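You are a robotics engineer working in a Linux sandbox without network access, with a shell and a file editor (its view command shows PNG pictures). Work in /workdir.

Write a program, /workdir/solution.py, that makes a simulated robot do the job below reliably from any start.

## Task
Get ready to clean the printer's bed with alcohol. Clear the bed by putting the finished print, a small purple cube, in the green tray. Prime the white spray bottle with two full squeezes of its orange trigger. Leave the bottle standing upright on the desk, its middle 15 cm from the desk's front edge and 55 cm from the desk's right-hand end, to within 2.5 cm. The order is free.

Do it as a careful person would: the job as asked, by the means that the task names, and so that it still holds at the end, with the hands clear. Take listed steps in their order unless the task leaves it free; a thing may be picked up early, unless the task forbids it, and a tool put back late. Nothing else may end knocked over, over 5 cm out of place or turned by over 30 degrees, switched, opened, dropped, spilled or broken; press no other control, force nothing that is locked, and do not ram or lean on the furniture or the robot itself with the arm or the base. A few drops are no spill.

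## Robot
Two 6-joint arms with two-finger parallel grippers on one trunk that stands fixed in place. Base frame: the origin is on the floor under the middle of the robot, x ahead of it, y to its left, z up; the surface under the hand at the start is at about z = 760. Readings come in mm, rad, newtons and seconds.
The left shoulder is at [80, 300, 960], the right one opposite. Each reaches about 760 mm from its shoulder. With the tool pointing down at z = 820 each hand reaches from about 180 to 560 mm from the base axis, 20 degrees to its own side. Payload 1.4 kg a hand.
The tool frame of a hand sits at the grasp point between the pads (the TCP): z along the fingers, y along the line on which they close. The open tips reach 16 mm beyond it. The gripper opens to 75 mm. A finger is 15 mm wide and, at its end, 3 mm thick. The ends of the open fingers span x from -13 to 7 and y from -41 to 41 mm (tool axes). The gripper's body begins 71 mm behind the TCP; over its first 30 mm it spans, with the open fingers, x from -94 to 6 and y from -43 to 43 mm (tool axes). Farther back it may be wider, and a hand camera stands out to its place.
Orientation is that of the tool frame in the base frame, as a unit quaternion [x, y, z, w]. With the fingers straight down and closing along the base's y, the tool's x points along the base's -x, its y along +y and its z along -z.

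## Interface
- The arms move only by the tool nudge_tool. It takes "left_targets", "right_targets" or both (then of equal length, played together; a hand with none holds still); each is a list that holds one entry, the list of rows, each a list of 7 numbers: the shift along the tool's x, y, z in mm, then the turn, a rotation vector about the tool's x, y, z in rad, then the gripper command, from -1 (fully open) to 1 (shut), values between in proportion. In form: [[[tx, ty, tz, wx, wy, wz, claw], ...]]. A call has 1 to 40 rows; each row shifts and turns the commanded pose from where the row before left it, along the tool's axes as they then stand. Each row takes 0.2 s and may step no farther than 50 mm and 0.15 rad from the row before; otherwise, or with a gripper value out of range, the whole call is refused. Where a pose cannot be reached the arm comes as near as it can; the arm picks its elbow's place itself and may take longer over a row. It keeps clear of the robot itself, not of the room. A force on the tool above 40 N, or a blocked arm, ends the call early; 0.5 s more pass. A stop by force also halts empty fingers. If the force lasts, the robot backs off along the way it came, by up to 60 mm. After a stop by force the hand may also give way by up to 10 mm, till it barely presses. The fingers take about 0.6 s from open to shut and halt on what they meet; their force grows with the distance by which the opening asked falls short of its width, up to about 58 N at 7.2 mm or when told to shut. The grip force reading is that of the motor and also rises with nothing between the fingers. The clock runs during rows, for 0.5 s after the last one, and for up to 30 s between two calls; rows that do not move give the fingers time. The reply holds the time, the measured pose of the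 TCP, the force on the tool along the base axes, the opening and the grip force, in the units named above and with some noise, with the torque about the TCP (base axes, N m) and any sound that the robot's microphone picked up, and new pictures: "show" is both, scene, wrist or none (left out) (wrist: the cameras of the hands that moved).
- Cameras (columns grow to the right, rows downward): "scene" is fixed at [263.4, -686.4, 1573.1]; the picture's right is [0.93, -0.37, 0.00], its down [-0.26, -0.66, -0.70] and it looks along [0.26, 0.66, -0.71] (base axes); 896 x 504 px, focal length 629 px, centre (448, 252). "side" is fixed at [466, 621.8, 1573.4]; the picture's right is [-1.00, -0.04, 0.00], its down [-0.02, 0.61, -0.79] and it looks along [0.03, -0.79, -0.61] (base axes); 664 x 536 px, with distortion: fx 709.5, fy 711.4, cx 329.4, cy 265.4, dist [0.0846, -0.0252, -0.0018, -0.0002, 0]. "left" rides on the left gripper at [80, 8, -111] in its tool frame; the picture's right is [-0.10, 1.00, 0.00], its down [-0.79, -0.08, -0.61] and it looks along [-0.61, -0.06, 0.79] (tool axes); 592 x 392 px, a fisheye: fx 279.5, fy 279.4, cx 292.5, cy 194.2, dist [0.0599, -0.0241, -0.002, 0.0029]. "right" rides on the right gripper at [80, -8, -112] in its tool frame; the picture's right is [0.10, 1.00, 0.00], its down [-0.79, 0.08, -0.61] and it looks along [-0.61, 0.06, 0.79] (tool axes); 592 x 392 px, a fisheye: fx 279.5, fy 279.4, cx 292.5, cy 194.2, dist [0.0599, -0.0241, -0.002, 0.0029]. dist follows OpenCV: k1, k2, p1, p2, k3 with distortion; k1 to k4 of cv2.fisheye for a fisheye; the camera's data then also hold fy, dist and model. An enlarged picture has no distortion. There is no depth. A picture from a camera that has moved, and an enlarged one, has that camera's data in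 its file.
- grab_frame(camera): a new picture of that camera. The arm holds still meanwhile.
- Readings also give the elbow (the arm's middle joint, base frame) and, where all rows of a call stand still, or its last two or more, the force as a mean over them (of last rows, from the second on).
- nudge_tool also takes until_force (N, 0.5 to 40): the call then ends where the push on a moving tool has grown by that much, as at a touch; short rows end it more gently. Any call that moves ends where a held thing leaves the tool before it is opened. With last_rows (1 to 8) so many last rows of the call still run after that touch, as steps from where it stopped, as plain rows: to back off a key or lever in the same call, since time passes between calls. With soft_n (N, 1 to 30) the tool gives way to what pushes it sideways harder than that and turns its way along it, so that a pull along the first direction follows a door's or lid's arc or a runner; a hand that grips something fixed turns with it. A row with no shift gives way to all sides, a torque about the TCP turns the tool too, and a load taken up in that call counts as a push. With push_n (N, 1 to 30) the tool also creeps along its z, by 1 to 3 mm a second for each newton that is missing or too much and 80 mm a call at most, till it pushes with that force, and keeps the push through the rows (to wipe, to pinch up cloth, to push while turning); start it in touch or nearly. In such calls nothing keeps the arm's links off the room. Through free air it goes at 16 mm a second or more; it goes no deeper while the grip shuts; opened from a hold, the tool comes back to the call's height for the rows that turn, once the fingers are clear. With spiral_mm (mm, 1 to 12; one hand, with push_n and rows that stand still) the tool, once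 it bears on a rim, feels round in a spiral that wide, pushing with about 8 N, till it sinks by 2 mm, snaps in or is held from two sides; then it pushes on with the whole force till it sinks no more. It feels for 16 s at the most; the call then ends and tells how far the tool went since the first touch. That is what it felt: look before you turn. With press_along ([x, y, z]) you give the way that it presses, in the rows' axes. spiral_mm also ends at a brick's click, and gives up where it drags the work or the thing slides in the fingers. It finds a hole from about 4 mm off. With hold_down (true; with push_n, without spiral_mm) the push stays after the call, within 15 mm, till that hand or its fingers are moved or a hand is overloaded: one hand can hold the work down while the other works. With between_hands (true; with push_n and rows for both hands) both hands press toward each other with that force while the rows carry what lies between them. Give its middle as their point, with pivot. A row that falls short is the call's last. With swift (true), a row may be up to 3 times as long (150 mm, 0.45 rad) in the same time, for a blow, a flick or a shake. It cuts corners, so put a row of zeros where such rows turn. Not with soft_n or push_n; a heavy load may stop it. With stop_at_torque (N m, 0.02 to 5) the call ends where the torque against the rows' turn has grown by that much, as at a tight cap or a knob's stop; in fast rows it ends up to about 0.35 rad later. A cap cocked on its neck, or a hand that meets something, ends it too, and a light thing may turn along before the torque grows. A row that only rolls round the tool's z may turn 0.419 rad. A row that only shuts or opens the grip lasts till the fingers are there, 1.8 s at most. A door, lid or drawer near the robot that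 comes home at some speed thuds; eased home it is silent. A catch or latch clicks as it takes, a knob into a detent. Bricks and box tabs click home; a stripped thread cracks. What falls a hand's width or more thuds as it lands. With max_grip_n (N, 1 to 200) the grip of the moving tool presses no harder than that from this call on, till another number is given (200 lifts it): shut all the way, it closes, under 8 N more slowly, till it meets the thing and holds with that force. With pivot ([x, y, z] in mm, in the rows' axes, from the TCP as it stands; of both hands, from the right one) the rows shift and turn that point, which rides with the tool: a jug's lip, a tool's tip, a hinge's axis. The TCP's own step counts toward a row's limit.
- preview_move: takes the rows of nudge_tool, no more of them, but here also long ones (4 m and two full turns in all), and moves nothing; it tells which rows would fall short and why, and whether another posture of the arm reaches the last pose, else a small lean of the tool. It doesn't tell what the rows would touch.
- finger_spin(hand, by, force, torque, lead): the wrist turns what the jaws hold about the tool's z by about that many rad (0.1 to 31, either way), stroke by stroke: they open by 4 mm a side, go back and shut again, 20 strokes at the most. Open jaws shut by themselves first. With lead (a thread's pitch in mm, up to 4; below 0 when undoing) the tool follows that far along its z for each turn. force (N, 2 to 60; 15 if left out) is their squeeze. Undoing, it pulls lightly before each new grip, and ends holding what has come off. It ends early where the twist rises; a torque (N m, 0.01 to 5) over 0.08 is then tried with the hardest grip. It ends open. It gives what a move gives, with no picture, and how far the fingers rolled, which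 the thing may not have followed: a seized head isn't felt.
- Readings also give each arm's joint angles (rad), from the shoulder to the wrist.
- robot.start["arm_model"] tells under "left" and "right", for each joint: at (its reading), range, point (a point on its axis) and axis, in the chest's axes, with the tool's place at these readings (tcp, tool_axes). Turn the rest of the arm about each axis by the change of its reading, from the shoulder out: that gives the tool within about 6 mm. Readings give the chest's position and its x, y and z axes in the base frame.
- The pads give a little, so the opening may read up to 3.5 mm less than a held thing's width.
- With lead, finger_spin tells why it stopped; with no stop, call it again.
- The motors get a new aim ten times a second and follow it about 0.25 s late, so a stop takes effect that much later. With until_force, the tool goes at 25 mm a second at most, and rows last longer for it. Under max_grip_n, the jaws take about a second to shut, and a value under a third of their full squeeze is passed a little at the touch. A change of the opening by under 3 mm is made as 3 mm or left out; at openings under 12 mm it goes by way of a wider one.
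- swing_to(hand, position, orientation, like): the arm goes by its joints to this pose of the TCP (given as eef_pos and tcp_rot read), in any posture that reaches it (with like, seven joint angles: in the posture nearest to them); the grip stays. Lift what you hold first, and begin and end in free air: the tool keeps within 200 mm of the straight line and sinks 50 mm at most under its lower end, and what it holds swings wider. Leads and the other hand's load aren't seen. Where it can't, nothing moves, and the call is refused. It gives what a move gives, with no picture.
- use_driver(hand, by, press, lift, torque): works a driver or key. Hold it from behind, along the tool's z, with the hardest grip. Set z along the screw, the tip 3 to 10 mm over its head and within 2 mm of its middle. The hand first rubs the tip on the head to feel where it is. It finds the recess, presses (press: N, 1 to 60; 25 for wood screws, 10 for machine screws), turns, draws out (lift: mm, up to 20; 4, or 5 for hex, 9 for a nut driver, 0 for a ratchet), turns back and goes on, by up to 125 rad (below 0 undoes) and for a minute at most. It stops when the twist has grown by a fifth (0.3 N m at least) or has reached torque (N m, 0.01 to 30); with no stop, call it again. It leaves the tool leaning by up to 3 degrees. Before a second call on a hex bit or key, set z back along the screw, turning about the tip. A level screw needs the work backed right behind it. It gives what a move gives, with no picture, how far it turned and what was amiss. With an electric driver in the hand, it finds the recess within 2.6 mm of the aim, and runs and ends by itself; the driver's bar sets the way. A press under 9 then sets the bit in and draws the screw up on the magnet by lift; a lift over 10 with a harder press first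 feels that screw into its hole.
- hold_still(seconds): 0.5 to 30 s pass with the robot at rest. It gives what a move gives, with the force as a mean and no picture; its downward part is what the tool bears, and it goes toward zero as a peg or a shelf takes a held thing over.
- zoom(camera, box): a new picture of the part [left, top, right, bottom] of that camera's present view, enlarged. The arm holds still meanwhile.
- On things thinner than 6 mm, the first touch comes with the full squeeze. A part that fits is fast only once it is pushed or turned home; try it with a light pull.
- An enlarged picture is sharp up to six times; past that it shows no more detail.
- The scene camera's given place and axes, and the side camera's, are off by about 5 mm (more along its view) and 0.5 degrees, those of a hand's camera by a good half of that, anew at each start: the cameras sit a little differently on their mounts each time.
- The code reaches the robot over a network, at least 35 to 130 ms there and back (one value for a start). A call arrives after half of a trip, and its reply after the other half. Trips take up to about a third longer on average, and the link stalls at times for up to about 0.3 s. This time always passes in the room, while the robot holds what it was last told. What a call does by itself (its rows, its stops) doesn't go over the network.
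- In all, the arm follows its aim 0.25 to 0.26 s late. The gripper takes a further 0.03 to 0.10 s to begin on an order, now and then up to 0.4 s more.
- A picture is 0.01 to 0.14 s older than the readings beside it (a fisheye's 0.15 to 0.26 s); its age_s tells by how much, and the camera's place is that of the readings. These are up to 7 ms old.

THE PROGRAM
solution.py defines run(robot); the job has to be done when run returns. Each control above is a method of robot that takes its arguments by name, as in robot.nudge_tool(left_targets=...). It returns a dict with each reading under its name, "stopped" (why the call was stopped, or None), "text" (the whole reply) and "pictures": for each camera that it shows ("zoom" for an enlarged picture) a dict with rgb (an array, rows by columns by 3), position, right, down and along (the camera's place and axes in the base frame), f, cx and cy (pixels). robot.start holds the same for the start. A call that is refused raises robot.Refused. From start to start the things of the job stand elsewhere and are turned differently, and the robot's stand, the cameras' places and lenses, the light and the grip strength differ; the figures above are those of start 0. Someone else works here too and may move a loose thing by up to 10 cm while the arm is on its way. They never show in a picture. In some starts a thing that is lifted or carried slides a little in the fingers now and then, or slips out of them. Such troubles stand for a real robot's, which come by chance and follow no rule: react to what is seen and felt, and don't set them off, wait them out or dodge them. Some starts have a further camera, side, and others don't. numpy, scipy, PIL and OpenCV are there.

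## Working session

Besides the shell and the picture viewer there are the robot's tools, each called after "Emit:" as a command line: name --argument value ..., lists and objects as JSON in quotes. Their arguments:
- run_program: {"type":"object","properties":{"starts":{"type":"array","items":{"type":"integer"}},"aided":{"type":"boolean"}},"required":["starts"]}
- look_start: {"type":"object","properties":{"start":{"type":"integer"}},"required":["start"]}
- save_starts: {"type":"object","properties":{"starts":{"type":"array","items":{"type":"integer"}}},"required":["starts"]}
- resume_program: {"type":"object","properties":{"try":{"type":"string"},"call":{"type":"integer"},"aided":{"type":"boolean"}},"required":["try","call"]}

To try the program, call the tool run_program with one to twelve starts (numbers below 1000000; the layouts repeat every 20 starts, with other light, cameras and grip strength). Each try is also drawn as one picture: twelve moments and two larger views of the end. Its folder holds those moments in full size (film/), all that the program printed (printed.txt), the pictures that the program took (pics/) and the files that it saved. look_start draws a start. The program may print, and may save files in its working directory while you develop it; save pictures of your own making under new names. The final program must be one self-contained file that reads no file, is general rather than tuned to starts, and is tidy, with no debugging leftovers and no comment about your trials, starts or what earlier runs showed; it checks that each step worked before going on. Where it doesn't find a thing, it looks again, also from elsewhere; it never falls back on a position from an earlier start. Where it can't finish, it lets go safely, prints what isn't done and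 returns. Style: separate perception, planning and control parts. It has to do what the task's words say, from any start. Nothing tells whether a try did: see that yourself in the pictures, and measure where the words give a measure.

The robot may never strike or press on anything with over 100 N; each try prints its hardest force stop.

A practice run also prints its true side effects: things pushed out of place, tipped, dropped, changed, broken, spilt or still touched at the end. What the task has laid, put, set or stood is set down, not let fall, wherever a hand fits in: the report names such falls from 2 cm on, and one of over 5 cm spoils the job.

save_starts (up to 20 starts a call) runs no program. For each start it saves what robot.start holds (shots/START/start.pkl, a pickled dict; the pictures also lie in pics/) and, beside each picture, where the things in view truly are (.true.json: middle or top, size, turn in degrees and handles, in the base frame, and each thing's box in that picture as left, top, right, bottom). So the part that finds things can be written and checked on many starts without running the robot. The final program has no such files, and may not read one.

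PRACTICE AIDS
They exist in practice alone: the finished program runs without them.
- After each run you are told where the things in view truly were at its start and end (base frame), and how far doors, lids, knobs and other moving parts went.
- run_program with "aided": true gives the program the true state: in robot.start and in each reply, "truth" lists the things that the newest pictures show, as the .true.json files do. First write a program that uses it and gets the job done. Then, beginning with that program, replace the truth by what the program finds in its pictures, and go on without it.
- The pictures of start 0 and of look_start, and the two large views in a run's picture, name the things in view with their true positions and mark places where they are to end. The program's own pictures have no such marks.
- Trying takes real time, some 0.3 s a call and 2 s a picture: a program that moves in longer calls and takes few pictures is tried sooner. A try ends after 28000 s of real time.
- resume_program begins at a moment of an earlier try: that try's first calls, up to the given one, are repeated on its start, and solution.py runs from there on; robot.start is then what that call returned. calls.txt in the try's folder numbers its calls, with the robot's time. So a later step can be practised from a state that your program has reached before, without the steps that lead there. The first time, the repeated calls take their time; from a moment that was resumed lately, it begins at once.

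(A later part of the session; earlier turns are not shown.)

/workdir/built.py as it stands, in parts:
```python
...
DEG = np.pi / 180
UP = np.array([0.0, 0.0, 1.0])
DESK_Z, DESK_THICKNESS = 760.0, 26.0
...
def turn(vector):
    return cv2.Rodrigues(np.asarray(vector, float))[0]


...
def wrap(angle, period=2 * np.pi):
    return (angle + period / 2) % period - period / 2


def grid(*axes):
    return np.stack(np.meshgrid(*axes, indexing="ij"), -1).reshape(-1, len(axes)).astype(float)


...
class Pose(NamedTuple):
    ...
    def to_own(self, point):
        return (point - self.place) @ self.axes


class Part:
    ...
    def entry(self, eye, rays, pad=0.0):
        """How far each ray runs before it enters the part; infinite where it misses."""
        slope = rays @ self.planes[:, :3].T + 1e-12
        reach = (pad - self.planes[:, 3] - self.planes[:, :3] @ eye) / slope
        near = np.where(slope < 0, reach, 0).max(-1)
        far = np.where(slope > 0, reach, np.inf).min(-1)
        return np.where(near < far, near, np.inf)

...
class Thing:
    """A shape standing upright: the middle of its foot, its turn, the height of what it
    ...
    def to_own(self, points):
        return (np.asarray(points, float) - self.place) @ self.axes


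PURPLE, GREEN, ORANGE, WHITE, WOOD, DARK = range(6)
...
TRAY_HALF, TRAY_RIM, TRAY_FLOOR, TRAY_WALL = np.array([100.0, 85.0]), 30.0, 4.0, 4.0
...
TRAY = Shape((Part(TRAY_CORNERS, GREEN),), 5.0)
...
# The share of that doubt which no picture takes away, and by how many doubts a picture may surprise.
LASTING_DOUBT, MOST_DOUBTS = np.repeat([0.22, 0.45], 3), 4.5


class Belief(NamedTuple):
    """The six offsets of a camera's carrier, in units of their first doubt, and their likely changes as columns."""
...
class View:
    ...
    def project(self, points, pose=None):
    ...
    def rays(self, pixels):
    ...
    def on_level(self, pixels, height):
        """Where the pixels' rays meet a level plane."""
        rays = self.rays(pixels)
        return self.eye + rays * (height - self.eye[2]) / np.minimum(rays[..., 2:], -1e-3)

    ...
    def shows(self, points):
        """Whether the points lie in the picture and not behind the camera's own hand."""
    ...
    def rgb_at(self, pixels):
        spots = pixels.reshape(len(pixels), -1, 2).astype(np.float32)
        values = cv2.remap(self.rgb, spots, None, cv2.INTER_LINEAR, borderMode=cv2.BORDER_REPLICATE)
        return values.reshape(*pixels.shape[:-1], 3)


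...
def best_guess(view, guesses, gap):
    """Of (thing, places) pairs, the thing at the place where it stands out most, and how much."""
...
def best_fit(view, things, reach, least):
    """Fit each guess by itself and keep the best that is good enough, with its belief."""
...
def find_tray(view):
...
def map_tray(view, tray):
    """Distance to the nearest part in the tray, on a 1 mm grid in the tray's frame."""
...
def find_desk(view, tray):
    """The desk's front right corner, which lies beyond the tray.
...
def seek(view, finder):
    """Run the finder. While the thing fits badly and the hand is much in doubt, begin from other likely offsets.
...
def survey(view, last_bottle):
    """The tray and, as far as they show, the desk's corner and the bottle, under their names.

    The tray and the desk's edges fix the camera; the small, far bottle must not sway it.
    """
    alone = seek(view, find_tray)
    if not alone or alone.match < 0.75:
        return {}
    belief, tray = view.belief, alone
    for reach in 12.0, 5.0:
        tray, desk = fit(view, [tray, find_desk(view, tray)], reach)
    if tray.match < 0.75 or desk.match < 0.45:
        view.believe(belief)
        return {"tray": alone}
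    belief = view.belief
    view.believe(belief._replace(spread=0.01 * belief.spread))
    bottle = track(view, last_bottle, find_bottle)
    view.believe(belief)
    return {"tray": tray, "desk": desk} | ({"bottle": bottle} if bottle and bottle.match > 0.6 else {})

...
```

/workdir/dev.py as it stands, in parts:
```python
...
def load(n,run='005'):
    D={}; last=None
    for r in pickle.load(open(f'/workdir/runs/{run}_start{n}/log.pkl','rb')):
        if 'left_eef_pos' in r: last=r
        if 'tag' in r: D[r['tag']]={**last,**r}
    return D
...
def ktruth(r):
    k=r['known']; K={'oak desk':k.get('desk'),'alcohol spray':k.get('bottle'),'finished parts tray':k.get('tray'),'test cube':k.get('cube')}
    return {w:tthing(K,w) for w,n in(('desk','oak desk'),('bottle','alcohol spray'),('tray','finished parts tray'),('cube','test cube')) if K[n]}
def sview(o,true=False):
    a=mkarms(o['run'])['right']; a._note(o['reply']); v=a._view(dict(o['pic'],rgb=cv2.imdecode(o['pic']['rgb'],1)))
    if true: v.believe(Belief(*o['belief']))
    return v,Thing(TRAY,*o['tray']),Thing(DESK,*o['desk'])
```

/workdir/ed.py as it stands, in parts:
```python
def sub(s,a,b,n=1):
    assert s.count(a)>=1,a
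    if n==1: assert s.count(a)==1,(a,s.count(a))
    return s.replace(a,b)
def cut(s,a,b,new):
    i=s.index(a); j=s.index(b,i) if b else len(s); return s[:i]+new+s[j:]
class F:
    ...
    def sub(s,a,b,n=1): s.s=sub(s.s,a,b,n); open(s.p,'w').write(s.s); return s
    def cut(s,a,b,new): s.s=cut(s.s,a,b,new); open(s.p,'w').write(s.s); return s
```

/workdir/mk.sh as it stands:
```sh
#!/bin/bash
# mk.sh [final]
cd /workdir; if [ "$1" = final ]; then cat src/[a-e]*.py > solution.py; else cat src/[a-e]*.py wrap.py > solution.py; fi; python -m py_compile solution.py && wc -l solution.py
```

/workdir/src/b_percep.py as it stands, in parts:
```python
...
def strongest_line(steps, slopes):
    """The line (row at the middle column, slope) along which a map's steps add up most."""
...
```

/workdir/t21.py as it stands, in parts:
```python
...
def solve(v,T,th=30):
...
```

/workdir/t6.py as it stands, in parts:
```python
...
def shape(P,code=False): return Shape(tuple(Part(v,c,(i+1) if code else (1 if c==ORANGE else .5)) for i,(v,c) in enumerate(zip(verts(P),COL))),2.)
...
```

```bash
cd /workdir && export OMP_NUM_THREADS=1 && python - <<'E'
from ed import F
b=F('b')
b.sub('''def best_fit(view, things, reach, least):
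    """Fit each guess by itself and keep the best that is good enough, with its belief."""''','''def best_fit(view, things, reach, least, merit=lambda thing: 1.0):
    """Fit each guess by itself and keep the best that is good enough, with its belief. Its merit scales its match."""''')
b.sub('''        surprise = np.linalg.norm(np.linalg.solve(before''','''        fitted = replace(fitted, match=fitted.match * merit(fitted))
        surprise = np.linalg.norm(np.linalg.solve(before''')
b.cut('def find_tray(view):','def map_tray(','''def find_tray(view):
    """The green tray. Turned by a quarter it may fit as well, but leaves some of the green outside."""
    pixels = 3.0 * np.argwhere(view.maps[GREEN, ::3, ::3] > 0.7)[:, ::-1]
    spots = view.on_level(pixels, DESK_Z + TRAY_RIM / 2)
    near = (spots[:, 0] > 200) & (spots[:, 0] < 900) & (np.abs(spots[:, 1]) < 700)
    if near.sum() < 40:
        return None

    def covered(tray):
        return np.isfinite(TRAY.parts[0].entry(tray.to_own(view.eye), view.rays(pixels[near]) @ tray.axes, pad=5)).mean()

    middle = np.r_[np.median(spots[near, :2], axis=0), DESK_Z]
    steps = np.arange(-84, 85, 12)
    rough = [(Thing(TRAY, middle, yaw), middle + grid(steps, steps, [0])) for yaw in np.arange(0, 180, 8) * DEG]
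    guess, _ = best_guess(view, rough, 9.0)
    return best_fit(view, [guess, replace(guess, yaw=guess.yaw + np.pi / 2)], 22.0, 0.5, covered)


''')
E
cat ed.py; grep -n "def map_tray" src/b_percep.py; cat > t79.py <<'E'
from dev import *
import built
from multiprocessing import Pool
O=pickle.load(open('surv.pkl','rb'))
def one(o):
    v,_,_=sview(o); K=ktruth(o['reply']); t=seek(v,find_tray)
    if t is None: return None
    return dict(o,belief=tuple(v.belief),tray=(t.place,t.yaw),tm=t.match,terr=np.r_[(t.place-K['tray'].place)[:2],wrap(t.yaw-K['tray'].yaw,np.pi)/DEG])
if __name__=='__main__':
    with Pool(2) as p: P=p.map(one,O,1)
    print(sum(x is None for x in P)); P=[x for x in P if x]; pickle.dump(P,open('surv2.pkl','wb'))
    print(np.sort([x['tm'] for x in P])[:10].round(2)); print([(x['run'],x['terr'].round()) for x in sorted(P,key=lambda x:-abs(x['terr'][2]))[:4]])
E
time python t79.py
```

```text
def sub(s,a,b,n=1):
    assert s.count(a)>=1,a
    if n==1: assert s.count(a)==1,(a,s.count(a))
    return s.replace(a,b)
def cut(s,a,b,new):
    i=s.index(a); j=s.index(b,i) if b else len(s); return s[:i]+new+s[j:]
class F:
    def __init__(s,k): import glob; s.p=glob.glob(f'/workdir/src/{k}*.py')[0]; s.s=open(s.p).read()
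    def sub(s,a,b,n=1): s.s=sub(s.s,a,b,n); open(s.p,'w').write(s.s); return s
    def cut(s,a,b,new): s.s=cut(s.s,a,b,new); open(s.p,'w').write(s.s); return s
374:def map_tray(view, tray):
0
[0.92 0.93 0.93 0.94 0.94 0.94 0.95 0.95 0.95 0.95]
[('025_start57', array([ 0., 21.,  6.])), ('025_start57', array([-1.,  8.,  5.])), ('025_start52', array([ -5., -26.,  -5.])), ('025_start52', array([ -7., -21.,  -5.]))]
real	0m32.449s
user	0m59.757s
sys	0m2.857s
```

```bash
cd /workdir && export OMP_NUM_THREADS=1 && cat > t80.py <<'E'
from dev import *
O=pickle.load(open('surv2.pkl','rb')); out=[]
for o in O:
    v,t,_=sview(o,True); K=ktruth(o['reply']); dy=wrap(t.yaw-K['tray'].yaw,np.pi)
    xs, ys = np.arange(180, 800, 2.0), np.arange(-850, 150, 2.0); spots, size = grid(xs, ys, [DESK_Z]), (len(xs), len(ys))
    def raw(points):
        rgb, shown = v.rgb_at(v.project(points).reshape(*size, 2)), v.shows(points).reshape(size)
        return np.log(cv2.GaussianBlur(rgb, (0, 0), 0.7) + 10).astype(np.float16),shown
    true=t.place+turn(dy*UP)@(K['desk'].place-K['tray'].place)
    out.append((o['run'],raw(spots),raw(spots-DESK_THICKNESS*UP),true,dy))
pickle.dump(out,open('strips.pkl','wb'))
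E
python t80.py; cat > t81.py <<'E'
from dev import *
S=pickle.load(open('strips.pkl','rb')); xs, ys = np.arange(180, 800, 2.0), np.arange(-850, 150, 2.0); slopes = np.arange(-0.24, 0.241, 0.004)
def steps(raw,absolute=False,cap=.3,rg=.08):
    l,shown=raw; r,g,b=np.moveaxis(l.astype(np.float32),-1,0); axis=0
    wood = shown & (r - g > rg) & (r - b > 0.25)
    rise = np.roll(r + g, -2, axis) - np.roll(r + g, 2, axis)
    crest = np.abs(rise) > 0.7 * ndimage.maximum_filter1d(np.abs(rise), 7, axis)
    return np.clip(np.abs(rise) if absolute else rise, -0.1, cap) * crest * np.roll(wood, -2, axis) * np.roll(shown, 3, axis)
def sums(st):
    columns = np.arange(st.shape[1]) - st.shape[1] // 2
    rows = np.arange(st.shape[0])[:, None, None] + np.rint(slopes[:, None] * columns).astype(int)
    return st[np.clip(rows, 0, len(st) - 1), np.arange(st.shape[1])].sum(-1)
res={}
for run,top,bot,true,dy in S:
    X=xs[:,None]+slopes*(true[1]+400-ys[len(ys)//2])-(true[0]-400*np.sin(dy)); good=np.abs(X)<7
    for cap in .3,.6:
      T=steps(top,cap=cap); B=sums(steps(bot,cap=cap)); Ts=sums(T); Tw=ndimage.maximum_filter1d(np.abs(Ts),3,0)
      for name,tot in dict(old=.5*Ts+B,s8=.8*Ts+B,abs5=.5*np.abs(Ts)+B,abs8=.8*np.abs(Ts)+B,w5=.5*Tw+B,w7=.7*Tw+B,w9=.9*Tw+B).items():
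        res.setdefault((name,cap),[]).append((round(tot[good].max()/tot[np.abs(X)>9].max(),2),run[9:]))
for k,v in res.items(): print(k,*[f'{a:.2f}/{b}' for a,b in sorted(v)[:8]])
E
python t81.py
```

```text
('old', 0.3) 0.95/76 0.95/76 1.08/34 1.09/25 1.11/63 1.12/20 1.13/46 1.14/74
('s8', 0.3) 0.95/43 1.20/76 1.23/34 1.23/60 1.23/76 1.27/25 1.27/43 1.29/20
('abs5', 0.3) 0.95/76 0.95/76 1.08/34 1.09/25 1.11/63 1.12/20 1.13/46 1.14/74
('abs8', 0.3) 1.14/43 1.20/76 1.23/34 1.23/60 1.23/76 1.27/25 1.29/20 1.30/63
('w5', 0.3) 0.92/76 0.92/76 1.09/25 1.10/34 1.10/46 1.11/34 1.11/63 1.13/20
('w7', 0.3) 1.06/76 1.10/76 1.21/34 1.22/25 1.23/43 1.23/46 1.23/63 1.24/20
('w9', 0.3) 1.10/43 1.16/33 1.19/76 1.24/60 1.26/44 1.27/76 1.31/34 1.31/62
('old', 0.6) 0.90/76 0.90/76 1.08/34 1.11/34 1.13/63 1.17/25 1.18/53 1.19/63
('s8', 0.6) 1.09/43 1.18/76 1.18/76 1.27/60 1.28/43 1.33/34 1.34/62 1.35/34
('abs5', 0.6) 0.89/76 0.90/76 1.08/34 1.11/34 1.13/63 1.17/25 1.18/53 1.19/63
('abs8', 0.6) 1.18/76 1.18/76 1.20/43 1.27/60 1.33/34 1.34/62 1.35/34 1.39/53
('w5', 0.6) 0.88/76 0.89/76 1.05/34 1.12/63 1.13/34 1.16/25 1.18/25 1.18/63
('w7', 0.6) 1.06/76 1.07/76 1.22/34 1.28/34 1.29/63 1.32/25 1.32/43 1.33/53
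('w9', 0.6) 1.11/43 1.19/33 1.21/60 1.22/76 1.24/44 1.25/76 1.27/62 1.28/33
```

```bash
cd /workdir && export OMP_NUM_THREADS=1 && python - <<'E'
from ed import F
b=F('b')
b.sub('(r - g > 0.08) & (r - b > 0.25)','(r - g > 0.04) & (r - b > 0.2)')
b.sub('np.clip(rise, -0.1, 0.3) * crest','np.clip(rise, -0.1, 0.5) * crest')
b.sub('''    row, slope = strongest_line(0.5 * steps(spots, 0) + steps(spots - DESK_THICKNESS * UP, 0), slopes)
''','''    row, slope = strongest_line(steps(spots, 0), steps(spots - DESK_THICKNESS * UP, 0))
''')
E
sed -n '/^def strongest_line/,/^def find_bed/p' src/b_percep.py
```

```text
def strongest_line(steps, slopes):
    """The line (row at the middle column, slope) along which a map's steps add up most."""
    columns = np.arange(steps.shape[1]) - steps.shape[1] // 2
    rows = np.arange(steps.shape[0])[:, None, None] + np.rint(slopes[:, None] * columns).astype(int)
    sums = steps[np.clip(rows, 0, len(steps) - 1), np.arange(steps.shape[1])].sum(-1)
    row, slope = np.unravel_index(sums.argmax(), sums.shape)
    return row, slopes[slope]


def find_desk(view, tray):
    """The desk's front right corner, which lies beyond the tray.

    Its front face ends above the darker floor, but may be lighter or darker than its top.
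    """
    xs, ys = np.arange(180, 800, 2.0), np.arange(-850, 150, 2.0)
    spots, size = grid(xs, ys, [DESK_Z]), (len(xs), len(ys))

    def steps(points, axis):
        rgb, shown = view.rgb_at(view.project(points).reshape(*size, 2)), view.shows(points).reshape(size)
        r, g, b = np.moveaxis(np.log(cv2.GaussianBlur(rgb, (0, 0), 0.7) + 10), -1, 0)
        wood = shown & (r - g > 0.04) & (r - b > 0.2)
        rise = np.roll(r + g, -2, axis) - np.roll(r + g, 2, axis)
        crest = np.abs(rise) > 0.7 * ndimage.maximum_filter1d(np.abs(rise), 7, axis)
        return np.clip(rise, -0.1, 0.5) * crest * np.roll(wood, -2, axis) * np.roll(shown, 3, axis)

    slopes = np.arange(-0.24, 0.241, 0.004)
    row, slope = strongest_line(steps(spots, 0), steps(spots - DESK_THICKNESS * UP, 0))
    front = xs[row] + slope * (ys - ys[len(ys) // 2])
    on_desk = (xs[:, None] > front) & (xs[:, None] < front + 300) & (ys < min(-200, tray.place[1] - TRAY_HALF.min()))
    column, lean = strongest_line((steps(spots, 1) * on_desk).T, slopes)
    right = ys[column] + lean * (front[column] - xs[len(xs) // 2])
    return Thing(DESK, np.array([np.interp(right, ys, front), right, DESK_Z]), -slope)


def find_bed(view, cube):
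```

```bash
cd /workdir && export OMP_NUM_THREADS=1 && python - <<'E'
from ed import F
b=F('b')
b.cut('def strongest_line(','def find_desk(','''def line_sums(steps):
    """The sums of a map along lines, by their row at the middle column and their slope."""
    columns = np.arange(steps.shape[1]) - steps.shape[1] // 2
    rows = np.arange(steps.shape[0])[:, None, None] + np.rint(EDGE_SLOPES[:, None] * columns).astype(int)
    return steps[np.clip(rows, 0, len(steps) - 1), np.arange(steps.shape[1])].sum(-1)


def strongest_line(sums):
    row, slope = np.unravel_index(sums.argmax(), sums.shape)
    return row, EDGE_SLOPES[slope]


''')
b.sub('''    slopes = np.arange(-0.24, 0.241, 0.004)
    row, slope = strongest_line(steps(spots, 0), steps(spots - DESK_THICKNESS * UP, 0))
''','''    upper, lower = (line_sums(steps(spots - depth * UP, 0)) for depth in (0, DESK_THICKNESS))
    row, slope = strongest_line(0.8 * np.abs(upper) + lower)
''')
b.sub('strongest_line((steps(spots, 1) * on_desk).T, slopes)','strongest_line(line_sums((steps(spots, 1) * on_desk).T))')
b.sub('''LASTING_DOUBT, MOST_DOUBTS = np.repeat([0.22, 0.45], 3), 4.5
''','''LASTING_DOUBT, MOST_DOUBTS = np.repeat([0.22, 0.45], 3), 4.5
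# How far the desk's edges may seem to run aslant while the hand's turn is in doubt.
EDGE_SLOPES = np.arange(-0.24, 0.241, 0.004)
''')
b.sub('for reach in 12.0, 5.0:','for reach in 6.0, 4.0:')
b.sub('desk.match < 0.45','desk.match < 0.6')
E
cat > t82.py <<'E'
from dev import *
import built
from multiprocessing import Pool
O=pickle.load(open('surv2.pkl','rb'))
def one(o):
    v,_,_=sview(o); K=ktruth(o['reply']); f=survey(v,None)
    if 'desk' not in f: return o['run'],None
    d=f['desk']; be=(d.to_own(f['bottle'].place)-K['desk'].to_own(K['bottle'].place))[:2] if 'bottle' in f else [0,0]
    return o['run'],np.r_[(d.to_own(f['tray'].place)-K['desk'].to_own(K['tray'].place))[:2],be,(d.place-K['desk'].place)[:2],d.match,f['tray'].match,'bottle' in f]
if __name__=='__main__':
    with Pool(2) as p: P=p.map(one,O,1)
    np.set_printoptions(precision=2,suppress=True)
    print([r for r,a in P if a is None]); P=[x for x in P if x[1] is not None]; A=np.array([a for r,a in P])
    print('mean',A.mean(0),'\nstd',A.std(0),'\nmin',A.min(0),'\nmax',A.max(0))
    for r,a in sorted(P,key=lambda x:-np.hypot(*x[1][2:4]))[:5]: print(r,a)
E
time python t82.py
```

```text
[]
mean [ 0.3   0.82  2.88  2.71  1.98 -1.01  0.87  0.97  0.92] 
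std [0.5  1.4  2.88 3.21 1.86 7.09 0.03 0.02 0.27] 
min [ -0.97  -2.74  -3.97  -8.51  -3.51 -17.29   0.73   0.92   0.  ] 
max [ 1.45  5.38 12.55 15.46  6.93 22.31  0.93  1.    1.  ]
024_start43 [ 0.67  0.67  8.08 15.46  0.55  4.63  0.8   0.99  1.  ]
025_start52 [ 1.43  0.17 12.55  9.55  3.09 -1.88  0.89  0.97  1.  ]
024_start42 [ 1.45  1.45  6.17  9.52  1.62 -1.07  0.85  0.92  1.  ]
027_start65 [0.89 0.02 5.05 8.63 5.1  1.46 0.81 0.99 1.  ]
027_start95 [ 0.95 -1.44 -3.97 -8.51  3.65 -8.52  0.88  1.    1.  ]
real	4m24.672s
user	7m7.816s
sys	1m14.862s
```

```bash
cd /workdir && ./mk.sh
```

```text
1765 solution.py
```

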